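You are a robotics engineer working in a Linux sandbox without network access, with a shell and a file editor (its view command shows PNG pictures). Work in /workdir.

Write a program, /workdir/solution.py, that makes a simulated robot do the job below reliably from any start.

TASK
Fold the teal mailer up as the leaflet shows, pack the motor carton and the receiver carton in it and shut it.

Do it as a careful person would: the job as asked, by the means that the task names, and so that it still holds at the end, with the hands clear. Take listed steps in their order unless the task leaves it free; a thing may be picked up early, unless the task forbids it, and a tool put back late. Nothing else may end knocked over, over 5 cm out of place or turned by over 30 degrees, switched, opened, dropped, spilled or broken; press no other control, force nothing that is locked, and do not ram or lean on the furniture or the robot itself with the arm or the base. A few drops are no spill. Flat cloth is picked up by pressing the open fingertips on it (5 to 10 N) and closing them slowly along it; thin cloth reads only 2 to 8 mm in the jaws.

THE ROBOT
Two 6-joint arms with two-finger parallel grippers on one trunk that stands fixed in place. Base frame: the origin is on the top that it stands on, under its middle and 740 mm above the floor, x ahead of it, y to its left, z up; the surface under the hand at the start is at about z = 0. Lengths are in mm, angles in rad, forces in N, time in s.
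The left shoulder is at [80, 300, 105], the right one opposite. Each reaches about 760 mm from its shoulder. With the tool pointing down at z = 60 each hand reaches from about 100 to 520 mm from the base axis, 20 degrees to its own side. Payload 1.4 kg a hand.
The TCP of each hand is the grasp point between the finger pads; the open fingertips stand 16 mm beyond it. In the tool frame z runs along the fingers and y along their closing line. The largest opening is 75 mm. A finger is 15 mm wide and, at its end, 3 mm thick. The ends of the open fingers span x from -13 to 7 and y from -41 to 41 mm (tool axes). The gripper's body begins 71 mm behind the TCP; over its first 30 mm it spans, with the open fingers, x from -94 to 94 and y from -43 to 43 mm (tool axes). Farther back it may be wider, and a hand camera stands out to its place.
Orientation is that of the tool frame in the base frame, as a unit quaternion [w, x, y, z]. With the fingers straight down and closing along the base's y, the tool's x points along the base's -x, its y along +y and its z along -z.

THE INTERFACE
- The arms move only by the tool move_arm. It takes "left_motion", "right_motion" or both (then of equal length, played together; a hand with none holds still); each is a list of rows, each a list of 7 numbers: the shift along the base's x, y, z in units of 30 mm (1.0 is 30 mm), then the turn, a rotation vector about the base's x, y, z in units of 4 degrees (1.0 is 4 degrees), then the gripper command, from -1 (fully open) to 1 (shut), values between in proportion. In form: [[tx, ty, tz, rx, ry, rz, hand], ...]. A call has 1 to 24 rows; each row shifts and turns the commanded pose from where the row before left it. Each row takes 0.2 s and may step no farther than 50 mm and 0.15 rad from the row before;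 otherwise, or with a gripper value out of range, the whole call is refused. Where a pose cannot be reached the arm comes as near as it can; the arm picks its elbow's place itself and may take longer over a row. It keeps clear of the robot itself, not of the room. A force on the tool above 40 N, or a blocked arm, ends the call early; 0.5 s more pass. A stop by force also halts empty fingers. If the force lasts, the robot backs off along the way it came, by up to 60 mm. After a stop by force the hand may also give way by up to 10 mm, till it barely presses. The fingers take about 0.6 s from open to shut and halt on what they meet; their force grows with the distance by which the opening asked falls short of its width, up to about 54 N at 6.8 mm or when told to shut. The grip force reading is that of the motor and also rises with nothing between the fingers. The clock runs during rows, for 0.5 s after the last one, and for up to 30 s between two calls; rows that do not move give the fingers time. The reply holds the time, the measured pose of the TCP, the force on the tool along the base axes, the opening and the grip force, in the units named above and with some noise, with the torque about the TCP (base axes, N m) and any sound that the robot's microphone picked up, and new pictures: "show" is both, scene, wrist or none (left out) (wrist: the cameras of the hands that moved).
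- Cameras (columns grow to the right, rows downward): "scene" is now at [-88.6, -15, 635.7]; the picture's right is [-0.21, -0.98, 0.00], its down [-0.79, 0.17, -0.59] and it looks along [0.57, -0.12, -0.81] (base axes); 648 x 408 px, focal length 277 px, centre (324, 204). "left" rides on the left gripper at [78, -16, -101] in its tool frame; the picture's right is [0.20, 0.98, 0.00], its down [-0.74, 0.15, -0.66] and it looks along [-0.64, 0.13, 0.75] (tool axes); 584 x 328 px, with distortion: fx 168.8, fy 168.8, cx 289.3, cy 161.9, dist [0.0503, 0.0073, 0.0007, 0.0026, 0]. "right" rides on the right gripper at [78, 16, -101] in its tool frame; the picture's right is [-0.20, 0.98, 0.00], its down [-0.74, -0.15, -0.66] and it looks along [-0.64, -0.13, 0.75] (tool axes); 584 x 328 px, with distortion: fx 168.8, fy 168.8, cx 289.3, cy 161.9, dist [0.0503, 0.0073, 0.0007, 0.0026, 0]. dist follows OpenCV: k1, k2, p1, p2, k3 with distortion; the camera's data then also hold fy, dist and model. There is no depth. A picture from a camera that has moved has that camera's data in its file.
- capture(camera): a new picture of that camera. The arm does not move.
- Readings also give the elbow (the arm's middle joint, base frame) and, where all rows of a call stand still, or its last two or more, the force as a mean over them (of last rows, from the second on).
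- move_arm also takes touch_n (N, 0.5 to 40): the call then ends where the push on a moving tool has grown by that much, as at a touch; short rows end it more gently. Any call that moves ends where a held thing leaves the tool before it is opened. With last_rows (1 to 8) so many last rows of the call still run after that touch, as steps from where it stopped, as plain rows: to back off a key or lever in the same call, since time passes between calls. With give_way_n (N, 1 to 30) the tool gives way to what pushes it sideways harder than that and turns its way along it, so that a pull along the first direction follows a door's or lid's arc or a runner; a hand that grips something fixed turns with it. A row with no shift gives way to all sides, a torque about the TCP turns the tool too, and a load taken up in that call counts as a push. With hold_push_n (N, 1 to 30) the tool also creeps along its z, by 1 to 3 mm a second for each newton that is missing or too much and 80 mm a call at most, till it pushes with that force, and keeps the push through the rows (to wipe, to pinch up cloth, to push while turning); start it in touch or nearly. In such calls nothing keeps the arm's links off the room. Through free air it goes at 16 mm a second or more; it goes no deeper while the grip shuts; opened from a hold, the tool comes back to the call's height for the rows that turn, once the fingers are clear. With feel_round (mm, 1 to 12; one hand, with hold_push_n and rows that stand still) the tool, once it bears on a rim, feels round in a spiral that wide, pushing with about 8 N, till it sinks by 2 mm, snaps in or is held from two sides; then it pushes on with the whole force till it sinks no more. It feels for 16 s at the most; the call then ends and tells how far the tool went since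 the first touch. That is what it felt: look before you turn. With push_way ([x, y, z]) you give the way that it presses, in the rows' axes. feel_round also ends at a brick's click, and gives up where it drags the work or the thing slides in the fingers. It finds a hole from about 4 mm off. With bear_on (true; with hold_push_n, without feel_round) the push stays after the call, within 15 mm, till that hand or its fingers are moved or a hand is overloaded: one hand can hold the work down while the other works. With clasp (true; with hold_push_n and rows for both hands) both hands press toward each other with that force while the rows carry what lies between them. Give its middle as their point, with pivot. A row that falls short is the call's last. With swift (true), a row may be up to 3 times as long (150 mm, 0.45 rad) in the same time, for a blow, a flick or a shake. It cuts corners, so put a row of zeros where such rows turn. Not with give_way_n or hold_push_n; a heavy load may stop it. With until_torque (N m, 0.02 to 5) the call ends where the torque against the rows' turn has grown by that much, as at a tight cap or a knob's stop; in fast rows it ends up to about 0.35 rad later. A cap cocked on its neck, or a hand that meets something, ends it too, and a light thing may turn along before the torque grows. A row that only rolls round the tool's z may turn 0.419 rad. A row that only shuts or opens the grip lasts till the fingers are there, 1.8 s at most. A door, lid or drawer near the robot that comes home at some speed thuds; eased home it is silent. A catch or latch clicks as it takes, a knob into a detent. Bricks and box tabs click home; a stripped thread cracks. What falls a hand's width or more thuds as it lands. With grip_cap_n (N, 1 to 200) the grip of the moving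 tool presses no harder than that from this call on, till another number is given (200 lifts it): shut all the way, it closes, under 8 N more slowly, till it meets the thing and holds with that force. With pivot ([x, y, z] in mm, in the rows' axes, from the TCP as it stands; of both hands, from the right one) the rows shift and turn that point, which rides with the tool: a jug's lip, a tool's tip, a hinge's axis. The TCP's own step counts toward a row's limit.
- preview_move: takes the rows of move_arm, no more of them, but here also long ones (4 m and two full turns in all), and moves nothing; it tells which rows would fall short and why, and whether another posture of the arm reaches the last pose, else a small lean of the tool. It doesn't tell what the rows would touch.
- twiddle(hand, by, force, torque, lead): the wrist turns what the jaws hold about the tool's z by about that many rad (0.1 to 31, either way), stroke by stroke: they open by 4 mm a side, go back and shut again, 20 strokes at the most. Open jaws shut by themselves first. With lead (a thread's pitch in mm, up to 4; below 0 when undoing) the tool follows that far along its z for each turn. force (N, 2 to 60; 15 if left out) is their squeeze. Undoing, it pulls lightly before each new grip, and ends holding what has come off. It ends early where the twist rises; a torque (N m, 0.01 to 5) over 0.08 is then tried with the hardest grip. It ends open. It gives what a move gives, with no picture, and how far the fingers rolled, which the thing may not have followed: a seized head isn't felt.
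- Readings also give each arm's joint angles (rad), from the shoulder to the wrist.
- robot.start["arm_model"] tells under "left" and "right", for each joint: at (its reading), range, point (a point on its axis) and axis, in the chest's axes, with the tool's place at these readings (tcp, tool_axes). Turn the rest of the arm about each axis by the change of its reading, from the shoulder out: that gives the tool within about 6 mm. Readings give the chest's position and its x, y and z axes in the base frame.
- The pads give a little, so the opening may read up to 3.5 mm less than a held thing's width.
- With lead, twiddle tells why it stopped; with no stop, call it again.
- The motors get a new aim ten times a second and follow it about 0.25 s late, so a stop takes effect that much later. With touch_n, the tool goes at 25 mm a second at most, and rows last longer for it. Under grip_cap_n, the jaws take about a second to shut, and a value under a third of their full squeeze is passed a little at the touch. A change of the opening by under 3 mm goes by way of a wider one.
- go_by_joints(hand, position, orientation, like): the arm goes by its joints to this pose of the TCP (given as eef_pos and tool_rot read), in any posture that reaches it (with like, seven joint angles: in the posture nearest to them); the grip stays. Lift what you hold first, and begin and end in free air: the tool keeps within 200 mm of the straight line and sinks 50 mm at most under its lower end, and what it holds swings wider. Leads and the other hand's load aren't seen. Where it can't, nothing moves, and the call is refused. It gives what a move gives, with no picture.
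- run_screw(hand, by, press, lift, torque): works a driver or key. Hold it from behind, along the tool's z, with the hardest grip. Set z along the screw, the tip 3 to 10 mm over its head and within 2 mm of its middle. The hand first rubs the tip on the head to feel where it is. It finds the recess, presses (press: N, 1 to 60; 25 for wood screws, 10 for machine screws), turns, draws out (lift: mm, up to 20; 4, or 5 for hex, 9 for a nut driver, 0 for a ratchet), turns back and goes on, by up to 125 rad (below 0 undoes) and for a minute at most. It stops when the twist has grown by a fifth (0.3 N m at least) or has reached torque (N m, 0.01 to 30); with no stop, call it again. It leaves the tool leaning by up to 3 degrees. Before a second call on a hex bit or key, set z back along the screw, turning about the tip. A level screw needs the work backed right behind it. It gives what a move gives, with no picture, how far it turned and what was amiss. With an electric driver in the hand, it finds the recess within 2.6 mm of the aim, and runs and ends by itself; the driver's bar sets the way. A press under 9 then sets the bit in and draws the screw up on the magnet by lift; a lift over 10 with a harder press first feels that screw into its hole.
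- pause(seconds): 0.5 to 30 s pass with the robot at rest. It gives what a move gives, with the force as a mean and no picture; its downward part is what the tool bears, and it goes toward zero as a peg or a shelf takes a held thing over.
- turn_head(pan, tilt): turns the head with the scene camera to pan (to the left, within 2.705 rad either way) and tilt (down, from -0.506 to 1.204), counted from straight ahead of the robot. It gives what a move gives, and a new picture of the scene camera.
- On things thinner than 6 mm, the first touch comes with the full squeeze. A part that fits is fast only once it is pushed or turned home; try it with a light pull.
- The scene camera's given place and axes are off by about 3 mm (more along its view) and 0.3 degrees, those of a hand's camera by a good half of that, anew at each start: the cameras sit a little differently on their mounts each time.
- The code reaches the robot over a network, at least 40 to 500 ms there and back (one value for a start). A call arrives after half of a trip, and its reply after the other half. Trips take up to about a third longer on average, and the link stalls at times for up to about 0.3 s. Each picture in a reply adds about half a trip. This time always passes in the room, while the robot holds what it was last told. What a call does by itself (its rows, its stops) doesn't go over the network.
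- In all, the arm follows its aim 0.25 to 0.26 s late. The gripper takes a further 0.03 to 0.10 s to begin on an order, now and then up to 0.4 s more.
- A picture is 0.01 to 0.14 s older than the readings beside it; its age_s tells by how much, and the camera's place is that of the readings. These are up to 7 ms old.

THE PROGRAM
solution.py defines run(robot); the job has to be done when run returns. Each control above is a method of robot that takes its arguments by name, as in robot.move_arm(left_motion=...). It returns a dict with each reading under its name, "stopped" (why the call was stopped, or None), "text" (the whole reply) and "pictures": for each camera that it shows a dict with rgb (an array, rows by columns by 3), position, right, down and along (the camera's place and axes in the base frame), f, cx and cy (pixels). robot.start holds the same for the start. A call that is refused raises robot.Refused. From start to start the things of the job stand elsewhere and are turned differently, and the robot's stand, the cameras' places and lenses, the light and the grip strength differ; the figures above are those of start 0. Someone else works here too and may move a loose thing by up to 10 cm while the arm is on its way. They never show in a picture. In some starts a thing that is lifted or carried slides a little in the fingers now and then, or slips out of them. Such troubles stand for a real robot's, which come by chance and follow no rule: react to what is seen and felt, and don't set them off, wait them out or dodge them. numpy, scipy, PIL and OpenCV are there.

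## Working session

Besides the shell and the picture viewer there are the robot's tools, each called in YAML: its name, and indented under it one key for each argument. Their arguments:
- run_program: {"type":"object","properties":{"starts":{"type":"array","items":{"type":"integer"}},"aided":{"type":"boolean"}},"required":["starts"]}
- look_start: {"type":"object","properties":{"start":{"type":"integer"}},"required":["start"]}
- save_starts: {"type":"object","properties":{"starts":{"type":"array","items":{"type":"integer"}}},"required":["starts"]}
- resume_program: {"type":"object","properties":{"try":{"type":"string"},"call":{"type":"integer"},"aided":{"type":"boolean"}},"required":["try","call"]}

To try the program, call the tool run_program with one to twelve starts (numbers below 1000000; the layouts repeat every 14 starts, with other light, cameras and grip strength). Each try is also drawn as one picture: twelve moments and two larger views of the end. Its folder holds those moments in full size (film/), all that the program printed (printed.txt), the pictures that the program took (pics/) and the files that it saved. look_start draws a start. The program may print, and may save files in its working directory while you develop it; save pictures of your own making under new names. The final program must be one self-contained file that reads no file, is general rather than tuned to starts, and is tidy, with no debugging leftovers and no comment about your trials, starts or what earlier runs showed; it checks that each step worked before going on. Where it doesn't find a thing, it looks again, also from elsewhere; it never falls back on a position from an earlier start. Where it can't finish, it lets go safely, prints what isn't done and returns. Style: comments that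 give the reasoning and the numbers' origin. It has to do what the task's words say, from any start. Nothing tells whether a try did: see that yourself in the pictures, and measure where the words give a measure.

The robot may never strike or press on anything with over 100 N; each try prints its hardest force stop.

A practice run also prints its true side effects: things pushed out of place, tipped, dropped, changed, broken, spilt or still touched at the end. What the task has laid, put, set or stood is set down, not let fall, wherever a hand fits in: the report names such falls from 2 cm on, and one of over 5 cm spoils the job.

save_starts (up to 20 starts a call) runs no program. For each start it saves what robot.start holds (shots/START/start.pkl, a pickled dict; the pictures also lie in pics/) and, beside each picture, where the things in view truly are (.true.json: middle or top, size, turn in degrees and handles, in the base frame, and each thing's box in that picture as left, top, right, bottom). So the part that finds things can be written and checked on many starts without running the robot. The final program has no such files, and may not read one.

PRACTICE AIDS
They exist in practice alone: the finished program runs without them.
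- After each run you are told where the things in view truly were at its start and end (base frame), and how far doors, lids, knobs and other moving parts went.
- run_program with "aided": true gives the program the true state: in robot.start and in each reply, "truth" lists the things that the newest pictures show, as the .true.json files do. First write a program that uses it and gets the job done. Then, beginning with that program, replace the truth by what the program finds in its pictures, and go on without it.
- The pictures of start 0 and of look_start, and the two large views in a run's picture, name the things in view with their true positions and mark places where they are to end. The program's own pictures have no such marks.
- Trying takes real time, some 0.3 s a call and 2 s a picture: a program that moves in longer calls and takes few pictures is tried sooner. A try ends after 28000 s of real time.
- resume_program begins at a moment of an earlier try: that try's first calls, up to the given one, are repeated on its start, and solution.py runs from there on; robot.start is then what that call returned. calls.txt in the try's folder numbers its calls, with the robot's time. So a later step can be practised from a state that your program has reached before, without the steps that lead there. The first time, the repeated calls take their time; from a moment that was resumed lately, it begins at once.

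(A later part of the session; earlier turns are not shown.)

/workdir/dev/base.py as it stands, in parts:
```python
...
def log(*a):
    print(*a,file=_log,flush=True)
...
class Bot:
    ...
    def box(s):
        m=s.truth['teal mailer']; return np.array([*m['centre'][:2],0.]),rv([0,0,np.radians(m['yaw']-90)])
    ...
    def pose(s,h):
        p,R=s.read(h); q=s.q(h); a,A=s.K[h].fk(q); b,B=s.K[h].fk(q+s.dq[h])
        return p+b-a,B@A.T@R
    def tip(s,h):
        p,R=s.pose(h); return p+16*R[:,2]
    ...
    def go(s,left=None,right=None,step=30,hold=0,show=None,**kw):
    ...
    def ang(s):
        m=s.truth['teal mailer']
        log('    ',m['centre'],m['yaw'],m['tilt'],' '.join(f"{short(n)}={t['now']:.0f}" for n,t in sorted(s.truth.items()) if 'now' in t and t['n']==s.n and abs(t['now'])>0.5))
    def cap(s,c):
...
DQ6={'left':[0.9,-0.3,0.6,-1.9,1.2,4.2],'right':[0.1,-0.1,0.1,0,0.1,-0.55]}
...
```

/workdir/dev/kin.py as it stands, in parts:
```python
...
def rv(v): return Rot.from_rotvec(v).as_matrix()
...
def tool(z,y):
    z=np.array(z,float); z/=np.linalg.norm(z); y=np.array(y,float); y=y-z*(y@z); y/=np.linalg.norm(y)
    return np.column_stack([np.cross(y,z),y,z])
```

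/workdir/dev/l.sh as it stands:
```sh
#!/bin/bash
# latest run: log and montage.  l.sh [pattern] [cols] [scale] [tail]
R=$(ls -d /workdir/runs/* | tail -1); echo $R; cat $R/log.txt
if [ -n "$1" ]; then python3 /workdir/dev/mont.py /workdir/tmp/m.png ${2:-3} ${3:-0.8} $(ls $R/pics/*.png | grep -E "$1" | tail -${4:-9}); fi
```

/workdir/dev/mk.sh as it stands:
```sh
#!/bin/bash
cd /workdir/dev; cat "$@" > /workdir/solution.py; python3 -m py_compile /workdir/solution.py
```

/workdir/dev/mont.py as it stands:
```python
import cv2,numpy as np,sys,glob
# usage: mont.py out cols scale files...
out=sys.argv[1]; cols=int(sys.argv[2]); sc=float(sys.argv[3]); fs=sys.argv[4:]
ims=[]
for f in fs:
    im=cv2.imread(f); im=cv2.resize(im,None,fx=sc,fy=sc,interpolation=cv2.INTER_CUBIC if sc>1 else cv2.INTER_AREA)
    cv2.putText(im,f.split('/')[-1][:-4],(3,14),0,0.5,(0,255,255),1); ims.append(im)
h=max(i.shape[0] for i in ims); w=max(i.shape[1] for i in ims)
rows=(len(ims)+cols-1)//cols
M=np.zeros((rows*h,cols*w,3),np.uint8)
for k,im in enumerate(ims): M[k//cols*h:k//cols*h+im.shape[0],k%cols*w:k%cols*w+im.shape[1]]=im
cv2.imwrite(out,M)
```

View /workdir/tmp/m.png

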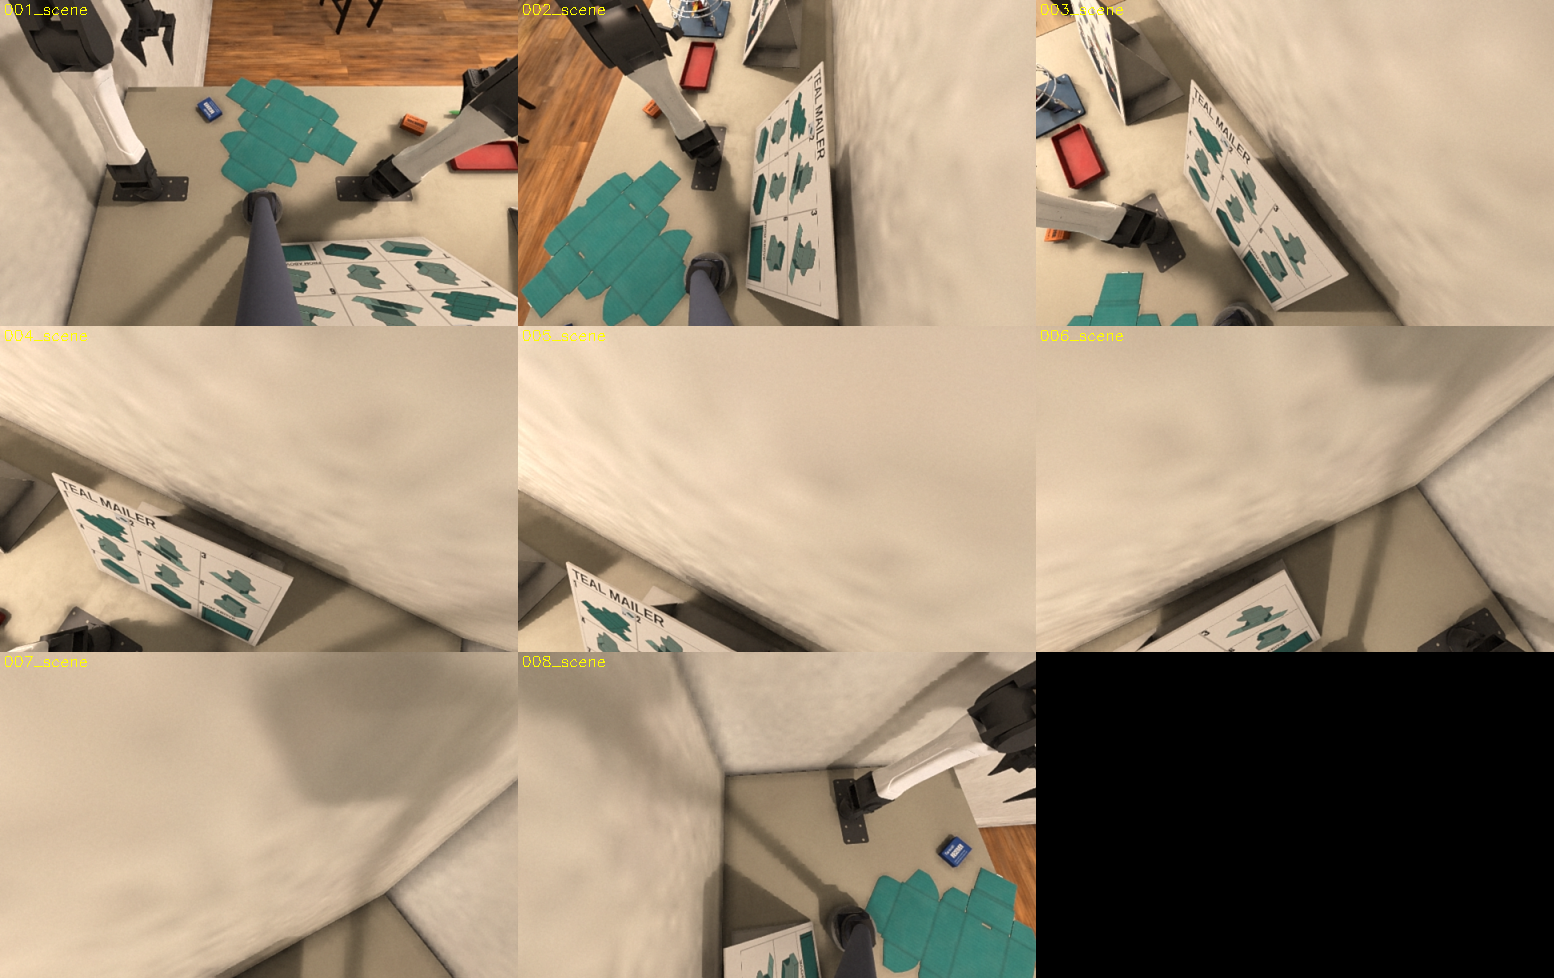

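```bash
cd /workdir; for r in 007 008 009 010; do echo == $r; sed -n '/^def run/,$p' runs/${r}_start6/solution.py; cat runs/${r}_start6/log.txt | cut -c1-170 | head -32; done
```

```text
== 007
def run(robot):
    b=Bot(robot,DQ6)
    b.head(0,1.2)
    o,B=b.box(); P=lambda x,y,z:o+B@[x,y,z]; T=lambda z,y:B@tool(z,y)
    b.go(left=(P(0,30,70),T([0,-0.5,-1],[1,0.6,0]),1),right=(P(0,-230,70),T([0,0.6,-1],[-1,0,0]),1))
    b.go(left=(P(0,30,12),None),right=(P(0,-225,12),None),step=15)
    for z in (6,3,0,-3,-6,-9):
        b.go(left=(P(0,30,z+3),None),right=(P(0,-225,z),None),hold=2)
    b.go(right=(P(0,-225,-2),None),hold=2,show='both')
    for y in (-215,-210,-205,-200,-195,-190,-180):
        b.go(right=(P(0,y,-2),None),step=5,hold=1,show='wrist')
#2 l tip [ 1.6 36.7 69.6] err [ 1.6  6.7 -0.4] F [-2.6  3.3  0.2] w 0.0
#2 r tip [   3.  -231.6   68.8] err [ 3.  -1.6 -1.2] F [ 4.9 -3.3  2.1] w 0.0
#3 l tip [ 3.5 30.7 18. ] err [3.5 0.7 6. ] F [-0.1 -0.4  2.3] w 0.0
#3 r tip [   1.4 -228.2   17.9] err [ 1.4 -3.2  5.9] F [ 1.4 -1.1  1.8] w 0.0
  TEXT [('left_mean force', [0.57, -0.26, 2.26]), ('right_mean force', [-0.19, -0.22, 1.72])]
#4 l tip [ 3.7 29.9 14.5] err [ 3.7 -0.1  5.5] F [0.1 0.2 1.4] w 0.0
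#4 r tip [   0.4 -227.6   10.9] err [ 0.4 -2.6  4.9] F [-0.1 -1.   0.4] w 0.0
  TEXT [('left_mean force', [0.78, 0.12, 2.02]), ('right_mean force', [-0.3, -0.75, 1.92])]
#5 l tip [ 3.7 29.2 12.5] err [ 3.7 -0.8  6.5] F [ 1.5 -0.2  1.7] w 0.0
#5 r tip [   1.  -228.     8.5] err [ 1.  -3.   5.5] F [-0.  -0.2  0.9] w 0.0
  TEXT [('left_mean force', [0.43, -0.3, 2.17]), ('right_mean force', [0.22, -0.34, 1.9])]
#6 l tip [ 2.9 28.7  8.7] err [ 2.9 -1.3  5.7] F [ 0.2 -0.   2. ] w 0.0
#6 r tip [  -0.1 -227.8    5.1] err [-0.1 -2.8  5.1] F [-0.2 -0.8  1.8] w 0.0
  TEXT [('left_mean force', [0.77, -0.16, 2.2]), ('right_mean force', [-1.08, 0.22, 5.16])]
#7 l tip [ 2.6 28.7  7.5] err [ 2.6 -1.3  7.5] F [0.2 0.7 1.3] w 0.0
#7 r tip [   0.9 -228.1    2.1] err [ 0.9 -3.1  5.1] F [-0.9  1.1  4.3] w 0.0
  TEXT [('left_mean force', [0.97, -0.06, 3.32]), ('right_mean force', [1.12, -1.29, 6.71])]
#8 l tip [ 2.9 28.5  5.7] err [ 2.9 -1.5  8.7] F [ 0.8 -0.5  2.1] w 0.0
#8 r tip [   1.3 -227.9    2.1] err [ 1.3 -2.9  8.1] F [-0.3 -1.6  5.9] w 0.0
  TEXT [('left_mean force', [-0.09, 1.14, 4.42]), ('right_mean force', [0.6, -2.22, 8.99])]
#9 l tip [ 3.  28.5  5.4] err [ 3.  -1.5 11.4] F [0.4 0.1 4.1] w 0.0
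#9 r tip [   1.4 -227.9    1.9] err [ 1.4 -2.9 10.9] F [ 0.9 -2.2  8.7] w 0.0
  TEXT [('left_mean force', [0.57, 0.74, 5.3]), ('right_mean force', [-1.14, -0.08, 3.4])]
#10 r tip [   0.5 -227.9    2.1] err [ 0.5 -2.9  4.1] F [-0.7 -1.   3.2] w 0.0
     [261.0, -83.0, 2.0] 99.0 0 
#11 r tip [   1.6 -226.6    2. ] err [  1.6 -11.6   4. ] F [ 1.4 -6.4  5.7] w 0.0
     [261.0, -83.0, 2.0] 99.0 0 
#12 r tip [   2.6 -223.9    2. ] err [  2.6 -13.9   4. ] F [ 0.1 -6.   4.8] w 0.0
     [261.0, -83.0, 2.0] 99.0 0 
#13 r tip [   3.5 -221.2    1.9] err [  3.5 -16.2   3.9] F [ 0.5 -7.8  6.4] w 0.0
     [261.0, -83.0, 2.0] 99.0 0 
#14 r tip [   4.  -217.8    2.1] err [  4.  -17.8   4.1] F [ 1.1 -6.9  5.5] w 0.0
== 008
def run(robot):
    t0=time.time()
    b=Bot(robot,DQ6,('007_start6',17))
    o,B=b.box(); P=lambda x,y,z:o+B@[x,y,z]; T=lambda z,y:B@tool(z,y)
    for y,z in ((-190,3),(-190,8),(-190,14),(-190,22),(-185,35),(-175,50)):
        b.go(right=(P(0,y,z),None),step=5,hold=1,show='wrist')
        log(time.time()-t0)
    b.cap('scene');b.cap('left')
#18 r tip [   6.7 -208.7    2.7] err [  6.7 -18.7  -0.3] F [-2.1 -2.3  1.3] w 0.0
     [260.0, -83.0, 2.0] 99.0 0 
3.4289541244506836
#19 r tip [   1.4 -195.8    7.2] err [ 1.4 -5.8 -0.8] F [-0.9  1.4 -0.7] w 0.0
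     [260.0, -83.0, 2.0] 99.0 0 
6.482030153274536
#20 r tip [  -3.9 -192.3    8.9] err [-3.9 -2.3 -5.1] F [-0.4  0.6 -2.7] w 0.0
     [260.0, -83.0, 2.0] 99.0 0 
11.074579000473022
#21 r tip [  -4.2 -193.3   15.3] err [-4.2 -3.3 -6.7] F [ 0.4 -0.3 -2.1] w 0.0
     [260.0, -83.0, 2.0] 99.0 0 
15.696277379989624
#22 r tip [  -2.9 -187.9   29.4] err [-2.9 -2.9 -5.6] F [ 0.2 -0.9 -1.3] w 0.0
     [260.0, -83.0, 2.0] 99.0 0 
19.316270112991333
#23 r tip [  -1.8 -177.2   44. ] err [-1.8 -2.2 -6. ] F [ 0.8 -1.2 -1.3] w 0.0
     [260.0, -83.0, 2.0] 99.0 0 
22.847025632858276
  TEXT [('taken', '')]
     [260.0, -83.0, 2.0] 99.0 0 
  TEXT [('taken', '')]
     [260.0, -83.0, 2.0] 99.0 0 
== 009
def run(robot):
    b=Bot(robot,DQ6,('007_start6',10))
    o,B=b.box(); P=lambda x,y,z:o+B@[x,y,z]; T=lambda z,y:B@tool(z,y)
    b.go(right=(P(0,-225,25),None))
    # closed, leading face near vertical, closing line along the push
    R=T([0,0.27,-1],[0,1,0])
    b.go(right=(P(20,-222,25),R))
    b.go(right=(P(20,-222,6),R),step=6,hold=1)
    b.go(right=(P(20,-218,0),R),step=3,hold=1)
    b.go(right=(P(20,-210,-1),R),step=3,hold=1)
    b.go(right=(P(20,-200,-1),R),step=3,hold=1,show='wrist')
    for y,z in ((-198,4),(-198,10),(-196,20),(-190,40),(-170,70)):
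        b.go(right=(P(20,y,z),None),step=5,hold=1,show='wrist')
    b.cap('scene');b.cap('left')
#11 r tip [  -0.4 -227.5   26.7] err [-0.4 -2.5  1.7] F [ 2.4 -1.4 -1. ] w 0.0
#12 r tip [  20.8 -221.3   24.4] err [ 0.8  0.7 -0.6] F [-5.9  0.9 -0.9] w 0.0
#13 r tip [  19.5 -221.3    5.1] err [-0.5  0.7 -0.9] F [-0.7  0.1  0.7] w 0.0
#14 r tip [  18.9 -217.9   -0.4] err [-1.1  0.1 -0.4] F [-0.7 -2.4  2.9] w 0.0
#15 r tip [  20.1 -213.4    0.1] err [ 0.1 -3.4  1.1] F [ 2.5 -3.7  1.7] w 0.0
#16 r tip [  20.5 -210.4   -0.1] err [  0.5 -10.4   0.9] F [ 3.1 -5.4  1.9] w 0.0
     [261.0, -83.0, 2.0] 99.0 0 
#17 r tip [  20.  -209.7    1. ] err [ -0.  -11.7  -3. ] F [-1.3 -4.6 -1.2] w 0.0
     [261.0, -83.0, 2.0] 99.0 0 
#18 r tip [  21.5 -200.     8.4] err [ 1.5 -2.  -1.6] F [ 3.3 -1.8 -2.3] w 0.0
     [261.0, -83.0, 2.0] 99.0 0 Rout=1
#19 r tip [  18.1 -197.1   19.2] err [-1.9 -1.1 -0.8] F [-0.6 -0.6 -2.5] w 0.0
     [261.0, -83.0, 2.0] 99.0 0 Rout=1
#20 r tip [  18.9 -190.9   38.6] err [-1.1 -0.9 -1.4] F [ 1.  -1.3 -2. ] w 0.0
     [261.0, -83.0, 2.0] 99.0 0 Rout=1
#21 r tip [  20.  -172.1   68.7] err [-0.  -2.1 -1.3] F [ 1.  -1.1 -1.8] w 0.0
     [261.0, -83.0, 2.0] 99.0 0 Rout=1
     [261.0, -83.0, 2.0] 99.0 0 Rout=1
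     [261.0, -83.0, 2.0] 99.0 0 Rout=1
== 010
def run(robot):
    b=Bot(robot,DQ6,('007_start6',10))
    o,B=b.box(); P=lambda x,y,z:o+B@[x,y,z]; T=lambda z,y:B@tool(z,y)
    b.go(right=(P(0,-225,25),None))
    for tilt in (35,):
        a=np.radians(tilt); R=T([0,np.sin(a),-np.cos(a)],[0,1,0])
        Q=lambda x,y,z:P(x,y,z)+37.5*R[:,1]
        b.go(right=(Q(20,-222,25),R,-1))
        b.go(right=(Q(20,-222,8),R),step=6,hold=1)
        b.go(right=(Q(20,-220,2),R),step=3,hold=1)
        b.go(right=(Q(20,-218,-1),R),step=3,hold=1)
        b.go(right=(Q(20,-210,0),R),step=3,hold=1)
        b.go(right=(Q(20,-197,0),R),step=3,hold=1,show='wrist')
        log('lower finger',B.T@(b.tip('right')-37.5*b.pose('right')[1][:,1]-o))
        for y,z in ((-195,4),(-195,8),(-195,14),(-190,24),(-180,40)):
            b.go(right=(Q(20,y,z),None),step=3,hold=1,show='wrist')
            log('lower finger',B.T@(b.tip('right')-37.5*b.pose('right')[1][:,1]-o))
    b.cap('scene')
#11 r tip [  -0.3 -227.5   26.7] err [-0.3 -2.5  1.7] F [ 2.6 -1.6 -0.8] w 0.0
#12 r tip [  24.  -192.3   45.6] err [ 3.1 -0.9 -0.9] F [-2.1  0.7  0.4] w 75.1
#13 r tip [  20.6 -191.2   28.4] err [-0.4  0.2 -1.1] F [-0.4  0.7  0.6] w 75.1
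#14 r tip [  20.6 -189.5   22.9] err [-0.4 -0.  -0.6] F [ 0.  -2.5  2.9] w 75.1
#15 r tip [  21.1 -189.5   22.5] err [ 0.1 -2.   2. ] F [ 1.  -4.3  5.2] w 75.1
#16 r tip [  21.6 -185.9   22.6] err [ 0.7 -6.4  1.1] F [ 2.5 -5.1  2.5] w 75.1
#17 r tip [  23.3 -175.9   21.9] err [ 3.3 -9.7  0.4] F [ 1.8 -6.   3.6] w 75.1
     [261.0, -83.0, 2.0] 99.0 0 
lower finger [  23.5 -207.4    1.4]
#18 r tip [  22.9 -175.6   22. ] err [  2.9 -11.3  -3.5] F [-0.2 -5.6 -2.1] w 75.1
     [261.0, -83.0, 2.0] 99.0 0 
lower finger [  23.3 -207.2    1.9]
#19 r tip [  23.6 -175.7   23.9] err [  3.6 -11.4  -5.6] F [-0.2 -3.8 -2.7] w 75.1
     [261.0, -83.0, 2.0] 99.0 0 
lower finger [  24.1 -207.4    3.8]
#20 r tip [  18.5 -165.7   33.3] err [-1.5 -1.4 -2.2] F [ 0.9 -0.8 -2.3] w 75.1
     [261.0, -83.0, 2.0] 99.0 0 
lower finger [  18.5 -196.7   12.2]
#21 r tip [  18.9 -160.8   43.3] err [-1.1 -1.5 -2.2] F [ 0.2 -0.5 -1.3] w 75.1
     [261.0, -83.0, 2.0] 99.0 0 
lower finger [  18.8 -191.6   21.9]
#22 r tip [  19.8 -150.2   59.9] err [-0.2 -0.9 -1.6] F [-0.1 -0.7 -1.5] w 75.1
     [261.0, -83.0, 2.0] 99.0 0 
lower finger [  19.7 -181.1   38.7]
     [261.0, -83.0, 2.0] 99.0 0 
```

```bash
cd /workdir/dev; sed -i "s/={t\['now'\]:.0f}\"/={t['now']:.1f}\"/; s/abs(t\['now'\])>0.5/abs(t['now'])>0.15/" base.py; grep -n "now" base.py
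cat > e4.py <<'E'
def run(robot):
    b=Bot(robot,DQ6,('007_start6',10))
    o,B=b.box(); P=lambda x,y,z:o+B@[x,y,z]; T=lambda z,y:B@tool(z,y)
    b.go(right=(P(0,-225,60),None))
    # move the carton away
    m=b.truth['motor carton']; c=np.array(m['centre']); D=rv([0,0,np.radians(m['yaw'])])@tool([0,0,-1],[0,1,0])
    b.go(right=([c[0],c[1],60],D,-1))
    b.go(right=([c[0],c[1],4],D,-1),step=12,hold=1)
    b.go(right=(None,None,0),hold=4)
    b.go(right=[([c[0],c[1],30],D),([350,-450,30],D),([350,-450,5],D)],step=15,hold=1)
    b.go(right=(None,None,-1),hold=3)
    b.go(right=([350,-450,70],D))
    for tilt,w in ((35,30),(50,30),(65,30),(50,30),(35,30)):
        log('tilt',tilt)
        a=np.radians(tilt); R=T([0,np.sin(a),-np.cos(a)],[0,1,0]); g=1-2*w/75
        Q=lambda x,y,z:P(x,y,z)+w/2*R[:,1]
        lf=lambda:log('   lower finger',B.T@(b.tip('right')-w/2*b.pose('right')[1][:,1]-o))
        b.go(right=(Q(0,-222,30),R,g))
        b.go(right=[(Q(0,-222,8),R),(Q(0,-218,1),R)],step=5,hold=1); lf()
        b.go(right=(Q(0,-196,0),R),step=4,hold=1,show='wrist'); lf()
        b.go(right=(Q(0,-186,18),R),step=30,hold=1,show='wrist'); lf()
        b.go(right=[(Q(0,-222,18),R),(Q(0,-222,30),R)],step=10,hold=1,show='wrist')
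E
./mk.sh kin.py base.py e4.py
```

```text
97:        log('    ',m['centre'],m['yaw'],m['tilt'],' '.join(f"{short(n)}={t['now']:.1f}" for n,t in sorted(s.truth.items()) if 'now' in t and t['n']==s.n and abs(t['now'])>0.15))
```

resume_program:
  try: "007_start6"
  call: 10
  aided: true

```text
start 6: the program ran to its end; ended at 95 s after 32 calls; force stops 0; side effects: spares box is still touched; picture: runs/017_start6/film.png
truly, at the start (base frame, mm): teal mailer middle [261.0, -83.0, 2.0], turned 99.0 degrees; motor carton middle [277.0, -357.0, 10.0], turned -53.0 degrees; teal mailer inside top [257.0, -84.0, 3.0], turned 99.0 degrees; receiver carton middle [250.0, 218.0, 9.0], turned -4.0 degrees; teal mailer left inner wall middle [288.0, -262.0, 2.0], turned to -0.0 degrees (shut 90.0, open 0.0); teal mailer left front ear middle [353.0, -171.0, 2.0], turned to -0.0 degrees (shut 90.0, open 0.0); teal mailer left wall top middle [283.0, -229.0, 2.0], turned to -0.0 degrees (shut 90.0, open 0.0); teal mailer left outer wall middle [278.0, -196.0, 2.0], turned to -0.0 degrees (shut 90.0, open 0.0); teal mailer left back ear middle [199.0, -195.0, 2.0], turned to 0.0 degrees (shut 90.0, open 0.0); teal mailer front wall middle [339.0, -71.0, 2.0], turned to 0.0 degrees (shut 90.0, open 0.0); teal mailer right inner wall middle [233.0, 96.0, 2.0], turned to -0.0 degrees (shut 90.0, open 0.0); teal mailer right front ear middle [322.0, 29.0, 2.0], turned to -0.0 degrees (shut 90.0, open 0.0); teal mailer right wall top middle [238.0, 63.0, 2.0], turned to -0.0 degrees (shut 90.0, open 0.0); teal mailer left lid wing middle [120.0, -200.0, 2.0], turned to 0.0 degrees (shut 90.0, open 0.0); teal mailer back wall middle [182.0, -95.0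, 2.0], turned to -0.0 degrees (shut 90.0, open 0.0); teal mailer right outer wall middle [243.0, 30.0, 2.0], turned to -0.0 degrees (shut 90.0, open 0.0)
truly, at the end (base frame, mm): teal mailer middle [257.0, -73.0, 2.0], turned 99.0 degrees; motor carton middle [348.0, -447.0, 10.0], turned -52.0 degrees; teal mailer inside top [253.0, -73.0, 3.0], turned 99.0 degrees; receiver carton middle [250.0, 218.0, 9.0], turned -4.0 degrees; teal mailer left inner wall middle [285.0, -251.0, 3.0], turned to 1.1 degrees (shut 90.0, open 0.0); teal mailer right outer wall middle [239.0, 40.0, 2.0], turned to 0.1 degrees (shut 90.0, open 0.0); teal mailer front wall middle [335.0, -61.0, 2.0], turned to 0.1 degrees (shut 90.0, open 0.0); teal mailer back wall middle [178.0, -85.0, 2.0], turned to 0.0 degrees (shut 90.0, open 0.0); teal mailer left wall top middle [280.0, -219.0, 2.0], turned to 1.0 degrees (shut 90.0, open 0.0); teal mailer right front ear middle [318.0, 39.0, 2.0], turned to 0.0 degrees (shut 90.0, open 0.0); teal mailer right back ear middle [164.0, 15.0, 2.0], turned to 0.0 degrees (shut 90.0, open 0.0); teal mailer right wall top middle [234.0, 73.0, 2.0], turned to -0.0 degrees (shut 90.0, open 0.0); teal mailer left outer wall middle [275.0, -185.0, 2.0], turned to 0.4 degrees (shut 90.0, open 0.0); teal mailer right inner wall middle [229.0, 106.0, 2.0], turned to -0.0 degrees (shut 90.0, open 0.0); teal mailer left front ear middle [350.0, -161.0, 2.0], turned to -0.0 degrees (shut 90.0, open 0.0); teal mailer left back ear middle [196.0, -185.0, 2.0], turned to 0.0 degrees (shut 90.0, open 0.0)
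truly, parts that move: teal mailer left inner wall turns from 90 (shut) to 0 (open) degrees: -0 at the start, -0 to 4.5 on the way, 1.1 at the end; teal mailer left front ear turns from 90 (shut) to 0 (open) degrees: -0 at the start, -0 to -0 on the way, -0 at the end; teal mailer left wall top turns from 90 (shut) to 0 (open) degrees: -0 at the start, -0 to 4.9 on the way, 1 at the end; teal mailer left outer wall turns from 90 (shut) to 0 (open) degrees: -0 at the start, -0 to 7.7 on the way, 0.4 at the end; teal mailer left back ear turns from 90 (shut) to 0 (open) degrees: 0 at the start, 0 to 0 on the way, 0 at the end; teal mailer front wall turns from 90 (shut) to 0 (open) degrees: 0 at the start, 0 to 0.1 on the way, 0.1 at the end; teal mailer right inner wall turns from 90 (shut) to 0 (open) degrees: -0 at the start, -0 to -0 on the way, -0 at the end; teal mailer right front ear turns from 90 (shut) to 0 (open) degrees: -0 at the start, -0 to -0 on the way, 0 at the end
```

```bash
cd /workdir/dev; ./l.sh right 3 0.8 15
```

```text
/workdir/runs/017_start6
#11 r tip [   0.8 -227.4   59.3] err [ 0.8 -2.4 -0.7] F [-0.2 -0.4  0.1] w 0.0
#12 r tip [ -27.2 -272.4   60.2] err [-0.2  0.8  0.2] F [-0.1  0.2 -0.1] w 75.1
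#13 r tip [ -28.3 -272.9    3.1] err [-1.2  0.2 -0.9] F [-0.1  0.1 -0.7] w 75.1
#14 r tip [ -28.1 -273.1    2.8] err [-1.1 -0.  -1.2] F [-0.   0.1 -0.9] w 43.2
#15 r tip [  29.2 -376.4    4.3] err [-1.3  0.  -0.7] F [ 0.1 -0.3 -0.7] w 43.2
#16 r tip [  28.6 -376.3    3.5] err [-1.9  0.1 -1.5] F [ 0.1 -0.2 -1. ] w 75.1
#17 r tip [  28.7 -375.5   68.7] err [-1.8  0.9 -1.3] F [-0.1  0.1 -0.8] w 75.1
tilt 35
#18 r tip [  -1.2 -207.8   39.1] err [-1.4  0.9  0.5] F [-0.2  0.2 -0. ] w 30.3
#19 r tip [  -1.8 -205.1   10.3] err [-1.9 -0.3  0.7] F [-0.1 -0.5  0.7] w 30.3
   lower finger [  -2.  -218.3    1.7]
#20 r tip [   5.8 -197.1    9.9] err [  4.8 -13.3   1.3] F [ 0.5 -5.7  5.6] w 30.3
     [260.0, -83.0, 2.0] 99.0 0 
   lower finger [   5.1 -209.6    1.8]
#21 r tip [   2.  -179.1   24.1] err [ 1.2 -4.2 -2.5] F [-0.2 -0.9 -0.7] w 30.3
     [260.0, -82.0, 2.0] 99.0 0 Rin=1.0 Rout=0.3 Rtop=1.0
   lower finger [   1.4 -190.4   15.7]
#22 r tip [   1.6 -210.6   39.7] err [ 0.6 -0.7  1.1] F [ 0.1 -0.6  1.1] w 30.3
     [260.0, -83.0, 2.0] 99.0 0 Rin=1.0 Rout=0.3 Rtop=1.0
tilt 50
#23 r tip [   1.9 -213.1   42.3] err [ 1.  -0.6  0.8] F [ 0.2 -0.4  0.5] w 30.3
#24 r tip [  -0.6 -209.5   14.8] err [-1.6 -1.   2.3] F [ 0.1 -1.7  1.6] w 30.3
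   lower finger [  -1.7 -219.     3.3]
#25 r tip [   1.2 -191.5   14.5] err [ 0.2 -4.9  3. ] F [ 0.5 -4.3  3.7] w 30.3
     [260.0, -83.0, 2.0] 99.0 0 Rin=1.3 Rout=2.7 Rtop=1.5
   lower finger [   0.2 -201.1    3.1]
#26 r tip [  -0.1 -181.1   26. ] err [-1.  -3.6 -3.5] F [-0.1 -1.  -0.6] w 30.3
     [260.0, -82.0, 2.0] 99.0 0 Rin=4.5 Rout=7.7 Rtop=4.9
   lower finger [  -0.8 -189.8   14.7]
#27 r tip [   0.5 -213.5   41. ] err [-0.3 -0.  -0.5] F [ 0.2 -0.4  0.4] w 30.3
     [260.0, -82.0, 2.0] 99.0 0 Rin=1.0 Rtop=0.8
tilt 65
  UNREACH right [ 296.7 -308.6   50.9] 3.3618130098888415 [-0.44, 0.62, 1.75, 1.54, 0.78, -0.94]
  UNREACH right [ 297.  -310.3   50.4] 26.352013654084082 [-0.46, 0.69, 1.71, 1.54, 0.74, -1.04]
#28 r tip [  12.5 -223.8   25.3] err [ 11.7  -7.  -18.3] F [ 0.2  0.9 -0.8] w 30.3
  UNREACH right [ 297.  -310.3   46. ] 22.53624962485309 [-0.46, 0.7, 1.71, 1.54, 0.74, -1.04]
  UNREACH right [ 297.  -310.3   41.6] 18.801430984499117 [-0.46, 0.71, 1.72, 1.54, 0.74, -1.04]
  UNREACH right [ 297.  -310.3   37.2] 15.145105956076458 [-0.46, 0.72, 1.72, 1.54, 0.74, -1.04]
  UNREACH right [ 297.  -310.3   32.8] 11.565076944679591 [-0.46, 0.73, 1.72, 1.54, 0.74, -1.04]
  UNREACH right [ 297.  -310.3   28.4] 8.059369613216475 [-0.46, 0.74, 1.73, 1.54, 0.74, -1.04]
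  UNREACH right [ 296.7 -308.4   24.9] 3.6459087614933523 [-0.46, 0.75, 1.74, 1.54, 0.74, -1.03]
#29 r tip [   3.2 -215.9   17.9] err [ 2.4 -3.1  3.3] F [ 1.2 -3.6  2.2] w 29.9
   lower finger [   2.4 -221.2    4.4]
#30 r tip [   2.  -202.3   17.9] err [  1.2 -11.5   4.3] F [  1.1 -10.7   5.8] w 30.3
     [260.0, -82.0, 2.0] 99.0 0 Rin=0.8 Rtop=0.8
   lower finger [   1.1 -207.8    4.5]
#31 r tip [   1.5 -201.4   23. ] err [ -0.3 -13.4  -8.6] F [ 0.4 -7.9  1.6] w 30.6
     [258.0, -75.0, 2.0] 99.0 0 Rin=1.6 Rout=1.2 Rtop=1.7
   lower finger [   0.3 -200.1    9.7]
  UNREACH right [ 295.6 -301.4   38.4] 8.483624585884842 [-0.44, 0.7, 1.75, 1.54, 0.73, -1.02]
  UNREACH right [ 297.  -310.3   38.4] 16.134630795593285 [-0.46, 0.72, 1.72, 1.54, 0.74, -1.04]
  UNREACH right [ 297.  -310.3   44.4] 21.16890296979243 [-0.46, 0.71, 1.71, 1.54, 0.74, -1.04]
  UNREACH right [ 297.  -310.3   50.4] 26.35201365408394 [-0.46, 0.69, 1.71, 1.54, 0.74, -1.04]
#32 r tip [  10.9 -234.1   22.9] err [  8.5  -8.  -20.7] F [ 0.2 -0.7 -0. ] w 30.3
     [257.0, -73.0, 2.0] 99.0 0 Rin=1.3 Rout=0.3 Rtop=1.2
tilt 50
  UNREACH right [ 296.7 -308.6   50.9] 3.3618130098887806 [-0.44, 0.62, 1.75, 1.54, 0.78, -0.94]
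#33 r tip [   2.  -222.3   39.9] err [-0.4  0.6 -1.6] F [ 0.1  0.4 -0.4] w 30.3
#34 r tip [   2.  -220.6   14.5] err [-0.4 -1.8  2. ] F [-0.1 -1.7  1.6] w 30.3
   lower finger [  -0.4 -219.8    3. ]
#35 r tip [   4.8 -205.1   14.3] err [ 2.4 -8.2  2.8] F [ 0.8 -6.1  5.2] w 30.3
     [257.0, -73.0, 2.0] 99.0 0 Rin=1.3 Rout=0.3 Rtop=1.2
   lower finger [   2.5 -204.4    3. ]
#36 r tip [   2.1 -192.3   25.4] err [-0.2 -5.5 -4.1] F [ 0.3 -2.6  0.6] w 30.3
     [257.0, -73.0, 2.0] 99.0 0 Rin=2.9 Rout=5.1 Rtop=3.3
   lower finger [  -0.  -191.7   14.1]
#37 r tip [   1.5 -224.1   40. ] err [-0.9 -1.3 -1.5] F [ 0.3 -1.2  0.8] w 30.3
     [257.0, -73.0, 2.0] 99.0 0 Rin=1.0 Rtop=0.8
tilt 35
#38 r tip [   1.2 -219.4   36.8] err [-1.2  0.8 -1.8] F [ 0.2  0.5 -0.8] w 30.3
#39 r tip [   1.6 -217.5   10.5] err [-0.8 -1.3  0.9] F [ 0.  -1.1  1.4] w 30.3
   lower finger [  -0.8 -219.3    1.9]
#40 r tip [   4.7 -202.6   10.1] err [ 2.3 -8.4  1.5] F [ 0.5 -4.4  5. ] w 30.3
     [257.0, -73.0, 2.0] 99.0 0 Rin=1.0 Rtop=0.8
   lower finger [   2.4 -204.6    1.7]
#41 r tip [   5.9 -196.2   20. ] err [  3.5 -12.   -6.6] F [ 0.1 -3.1  0. ] w 30.6
     [257.0, -73.0, 2.0] 99.0 0 Rin=2.2 Rout=2.6 Rtop=2.5
   lower finger [   3.8 -198.4   11.9]
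#42 r tip [   1.3 -224.1   37. ] err [-1.  -3.9 -1.6] F [-0.3 -1.3  0.7] w 30.3
     [257.0, -73.0, 2.0] 99.0 0 Rin=1.1 Rout=0.4 Rtop=1.0
```

View /workdir/tmp/m.png

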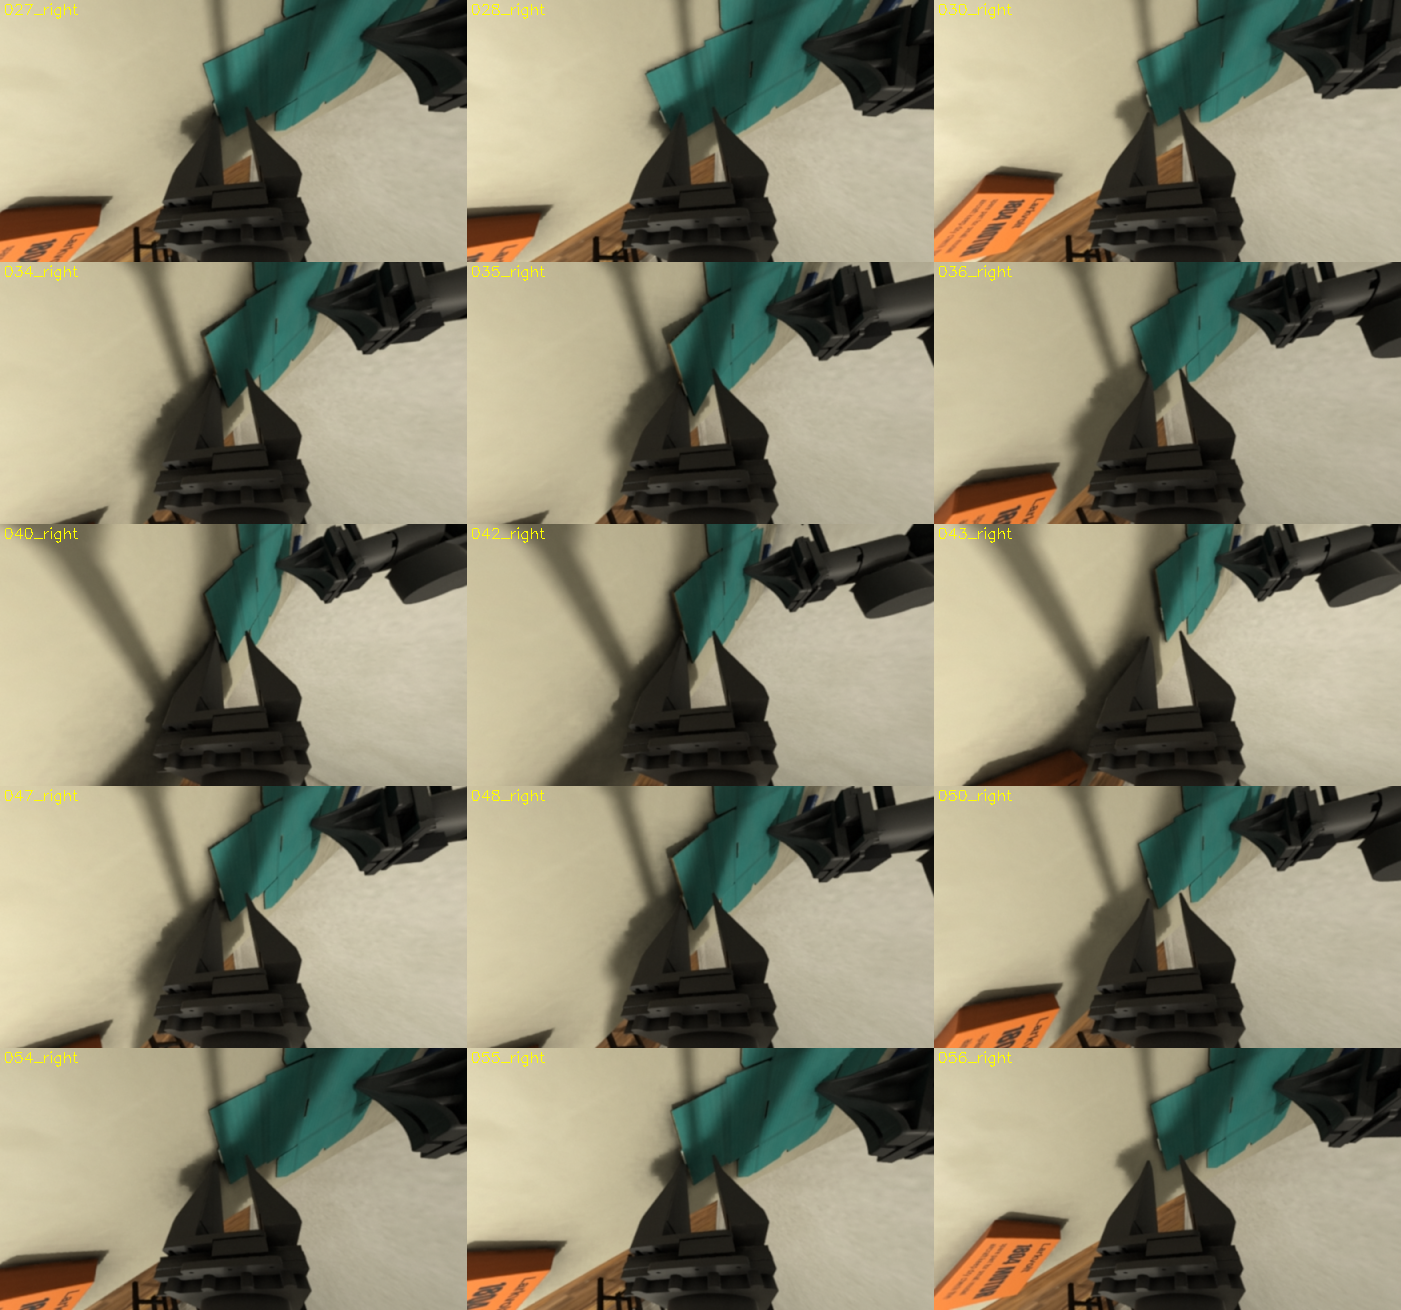

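```bash
cd /workdir/dev; cat > e4.py <<'E'
def run(robot):
    b=Bot(robot,DQ6,('017_start6',17))
    o,B=b.box(); P=lambda x,y,z:o+B@[x,y,z]; T=lambda z,y:B@tool(z,y)
    b.go(left=[(P(0,30,25),None),(P(10,55,25),T([0,-0.8,-1],[1,0.6,0])),(P(10,55,8),None),(P(10,55,-14),None)],step=15,hold=1)
    w=20; g=1-2*w/75
    def RR(t): a=np.radians(t); return T([0,np.sin(a),-np.cos(a)],[0,1,0])
    def Q(x,y,z,t): return (P(x,y,z)+w/2*RR(t)[:,1],RR(t),g)
    lf=lambda:log('   lower finger',B.T@(b.tip('right')-w/2*b.pose('right')[1][:,1]-o))
    X=75; E=-124.3
    for name,t0,t1 in (('fast50',50,50),('fast50',50,50),('roll',20,55),('fast50',50,50)):
        log(name)
        b.go(right=Q(X,E-12,30,t0))
        b.go(right=[Q(X,E-12,8,t0),Q(X,E-8,1,t0)],step=5,hold=1); lf()
        b.go(right=Q(X,E+14,0,t0),step=4,hold=1,show='wrist'); lf()
        if t1!=t0: b.go(right=Q(X,E+16,1,t1),step=10,hold=1,show='wrist'); lf()
        b.go(right=Q(X,E+20,14,t1),step=30,hold=1,show='wrist'); lf()
        b.go(right=[Q(X,E-12,14,t1),Q(X,E-12,30,t1)],step=10,hold=1,show='wrist')
E
./mk.sh kin.py base.py e4.py
```

```text
(no output)
```

resume_program:
  try: "017_start6"
  call: 17
  aided: true

```text
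start 6: the program ran to its end; ended at 89 s after 22 calls; force stops 0; side effects: spares box is still touched; picture: runs/018_start6/film.png
truly, at the start (base frame, mm): teal mailer middle [261.0, -83.0, 2.0], turned 99.0 degrees; motor carton middle [277.0, -357.0, 10.0], turned -53.0 degrees; teal mailer inside top [257.0, -84.0, 3.0], turned 99.0 degrees; receiver carton middle [250.0, 218.0, 9.0], turned -4.0 degrees; teal mailer left inner wall middle [288.0, -262.0, 2.0], turned to -0.0 degrees (shut 90.0, open 0.0); teal mailer left front ear middle [353.0, -171.0, 2.0], turned to -0.0 degrees (shut 90.0, open 0.0); teal mailer left wall top middle [283.0, -229.0, 2.0], turned to -0.0 degrees (shut 90.0, open 0.0); teal mailer left outer wall middle [278.0, -196.0, 2.0], turned to -0.0 degrees (shut 90.0, open 0.0); teal mailer left back ear middle [199.0, -195.0, 2.0], turned to 0.0 degrees (shut 90.0, open 0.0); teal mailer front wall middle [339.0, -71.0, 2.0], turned to 0.0 degrees (shut 90.0, open 0.0); teal mailer right inner wall middle [233.0, 96.0, 2.0], turned to -0.0 degrees (shut 90.0, open 0.0); teal mailer right front ear middle [322.0, 29.0, 2.0], turned to -0.0 degrees (shut 90.0, open 0.0); teal mailer right wall top middle [238.0, 63.0, 2.0], turned to -0.0 degrees (shut 90.0, open 0.0); teal mailer left lid wing middle [120.0, -200.0, 2.0], turned to 0.0 degrees (shut 90.0, open 0.0); teal mailer back wall middle [182.0, -95.0, 2.0], turned to -0.0 degrees (shut 90.0, open 0.0); teal mailer right outer wall middle [243.0, 30.0, 2.0], turned to -0.0 degrees (shut 90.0, open 0.0)
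truly, at the end (base frame, mm): teal mailer middle [265.0, -96.0, 2.0], turned 98.0 degrees; motor carton middle [350.0, -449.0, 10.0], turned -53.0 degrees; teal mailer inside top [261.0, -96.0, 3.0], turned 98.0 degrees; receiver carton middle [250.0, 218.0, 9.0], turned -4.0 degrees; teal mailer right outer wall middle [250.0, 17.0, 2.0], turned to 0.0 degrees (shut 90.0, open 0.0); teal mailer left front ear middle [356.0, -186.0, 2.0], turned to -0.0 degrees (shut 90.0, open 0.0); teal mailer right front ear middle [329.0, 15.0, 2.0], turned to 0.0 degrees (shut 90.0, open 0.0); teal mailer right wall top middle [246.0, 51.0, 2.0], turned to -0.0 degrees (shut 90.0, open 0.0); teal mailer left outer wall middle [281.0, -209.0, 2.0], turned to -0.0 degrees (shut 90.0, open 0.0); teal mailer left wall top middle [285.0, -242.0, 2.0], turned to -0.0 degrees (shut 90.0, open 0.0); teal mailer right back ear middle [175.0, -6.0, 2.0], turned to 0.0 degrees (shut 90.0, open 0.0); teal mailer front wall middle [344.0, -85.0, 2.0], turned to 0.0 degrees (shut 90.0, open 0.0); teal mailer left inner wall middle [289.0, -275.0, 2.0], turned to -0.0 degrees (shut 90.0, open 0.0); teal mailer right inner wall middle [241.0, 83.0, 2.0], turned to -0.0 degrees (shut 90.0, open 0.0); teal mailer back wall middle [186.0, -106.0, 2.0], turned to 0.0 degrees (shut 90.0, open 0.0); teal mailer left back ear middle [202.0, -207.0, 2.0], turned to 0.0 degrees (shut 90.0, open 0.0)
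truly, parts that move: teal mailer left inner wall turns from 90 (shut) to 0 (open) degrees: -0 at the start, -0 to -0 on the way, -0 at the end; teal mailer left front ear turns from 90 (shut) to 0 (open) degrees: -0 at the start, -0 to -0 on the way, -0 at the end; teal mailer left wall top turns from 90 (shut) to 0 (open) degrees: -0 at the start, -0 to -0 on the way, -0 at the end; teal mailer left outer wall turns from 90 (shut) to 0 (open) degrees: -0 at the start, -0 to -0 on the way, -0 at the end; teal mailer left back ear turns from 90 (shut) to 0 (open) degrees: 0 at the start, 0 to 0 on the way, 0 at the end; teal mailer front wall turns from 90 (shut) to 0 (open) degrees: 0 at the start, 0 to 0.1 on the way, 0 at the end; teal mailer right inner wall turns from 90 (shut) to 0 (open) degrees: -0 at the start, -0 to -0 on the way, -0 at the end; teal mailer right front ear turns from 90 (shut) to 0 (open) degrees: -0 at the start, -0 to -0 on the way, 0 at the end
```

```bash
cd /workdir/dev; ./l.sh
```

```text
/workdir/runs/018_start6
#18 l tip [11.9 55.9  5.6] err [  5.1 -11.8  19.6] F [-0.2  3.2  6.6] w 0.0
fast50
#19 r tip [  75.  -114.8   36.6] err [ 0.   1.3 -1.1] F [ 0.3  1.  -0.7] w 20.1
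#20 r tip [  74.1 -112.    12.8] err [-0.8  0.1  4.1] F [-0.  -0.8  1.2] w 20.1
   lower finger [  74.2 -132.1    5.1]
#21 r tip [ 73.  -87.9  13.1] err [-1.5  2.2  5.4] F [ 0.2 -0.6  2.1] w 20.1
     [265.0, -95.0, 2.0] 98.0 0 
   lower finger [  73.3 -107.9    5.3]
#22 r tip [ 72.3 -81.8  24.2] err [-2.1  2.3  2.5] F [0.3 0.1 1.1] w 20.1
     [265.0, -95.0, 2.0] 98.0 0 
   lower finger [  72.8 -101.8   16.4]
#23 r tip [  75.4 -116.1   36.1] err [ 0.4  0.  -1.6] F [-0.1  0.1  0. ] w 20.1
     [265.0, -95.0, 2.0] 98.0 0 
fast50
#24 r tip [  75.5 -116.1   36.1] err [ 0.5 -0.  -1.6] F [-0.1  0.1  0. ] w 20.1
#25 r tip [  72.8 -110.6   13.2] err [-2.1  1.5  4.5] F [-0.1 -0.3  1.1] w 20.1
   lower finger [  73.  -130.7    5.4]
#26 r tip [ 73.3 -87.9  12.9] err [-1.3  2.2  5.3] F [ 0.1 -0.6  2.1] w 20.1
     [265.0, -95.0, 2.0] 98.0 0 
   lower finger [  73.7 -107.9    5.1]
#27 r tip [ 73.2 -82.4  22. ] err [-1.2  1.7  0.3] F [0.5 0.1 1. ] w 20.1
     [265.0, -95.0, 2.0] 98.0 0 
   lower finger [  73.7 -102.4   14.2]
#28 r tip [  74.9 -115.5   36.1] err [-0.   0.6 -1.5] F [ 0.2  0.3 -0. ] w 20.1
     [265.0, -95.0, 2.0] 98.0 0 
roll
#29 r tip [  74.5 -113.7   33. ] err [-0.5 -0.6 -0.4] F [ 0.2 -0.1  0.4] w 20.1
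#30 r tip [  74.8 -110.5    6.6] err [ 0.  -1.4  2.2] F [ 0.  -0.7  1.6] w 20.4
   lower finger [  75.  -133.7    3.2]
#31 r tip [ 74.6 -97.3   6.8] err [  0.1 -10.2   3.4] F [-0.2 -3.2  2.8] w 20.4
     [265.0, -95.0, 2.0] 98.0 0 
   lower finger [  74.9 -120.6    3.8]
#32 r tip [ 73.3 -87.9  14.1] err [-1.3 -0.   4.9] F [-0.1 -1.1  1.6] w 20.1
     [265.0, -96.0, 2.0] 98.0 0 
   lower finger [  73.5 -108.3    5.9]
#33 r tip [ 73.9 -84.8  19.8] err [-0.6 -1.  -2.4] F [-0.3 -0.8  0.6] w 20.1
     [265.0, -96.0, 2.0] 98.0 0 
   lower finger [  74.2 -105.2   11.6]
#34 r tip [  74.5 -116.8   35.8] err [-0.7 -1.  -2.4] F [-0.  -0.6  0.4] w 20.1
     [265.0, -96.0, 2.0] 98.0 0 
fast50
#35 r tip [  74.2 -114.9   35.7] err [-0.9  0.2 -2. ] F [-0.1  0.2 -0.2] w 20.1
#36 r tip [  74.4 -109.7   13. ] err [-0.6  1.4  4.3] F [ 0.  -0.7  1.7] w 20.1
   lower finger [  74.4 -130.8    5.2]
#37 r tip [ 72.7 -86.4  13.1] err [-2.   2.8  5.5] F [-0.2 -0.2  1.8] w 20.1
     [265.0, -96.0, 2.0] 98.0 0 
   lower finger [  73.  -107.3    5.3]
#38 r tip [ 73.2 -79.8  23. ] err [-1.3  3.3  1.3] F [-0.2  1.   0.4] w 20.1
     [265.0, -96.0, 2.0] 98.0 0 
   lower finger [  73.6 -100.8   15.2]
#39 r tip [  74.5 -115.2   35.4] err [-0.6 -0.1 -2.3] F [-0.3  0.1 -0.1] w 20.1
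     [265.0, -96.0, 2.0] 98.0 0 
```

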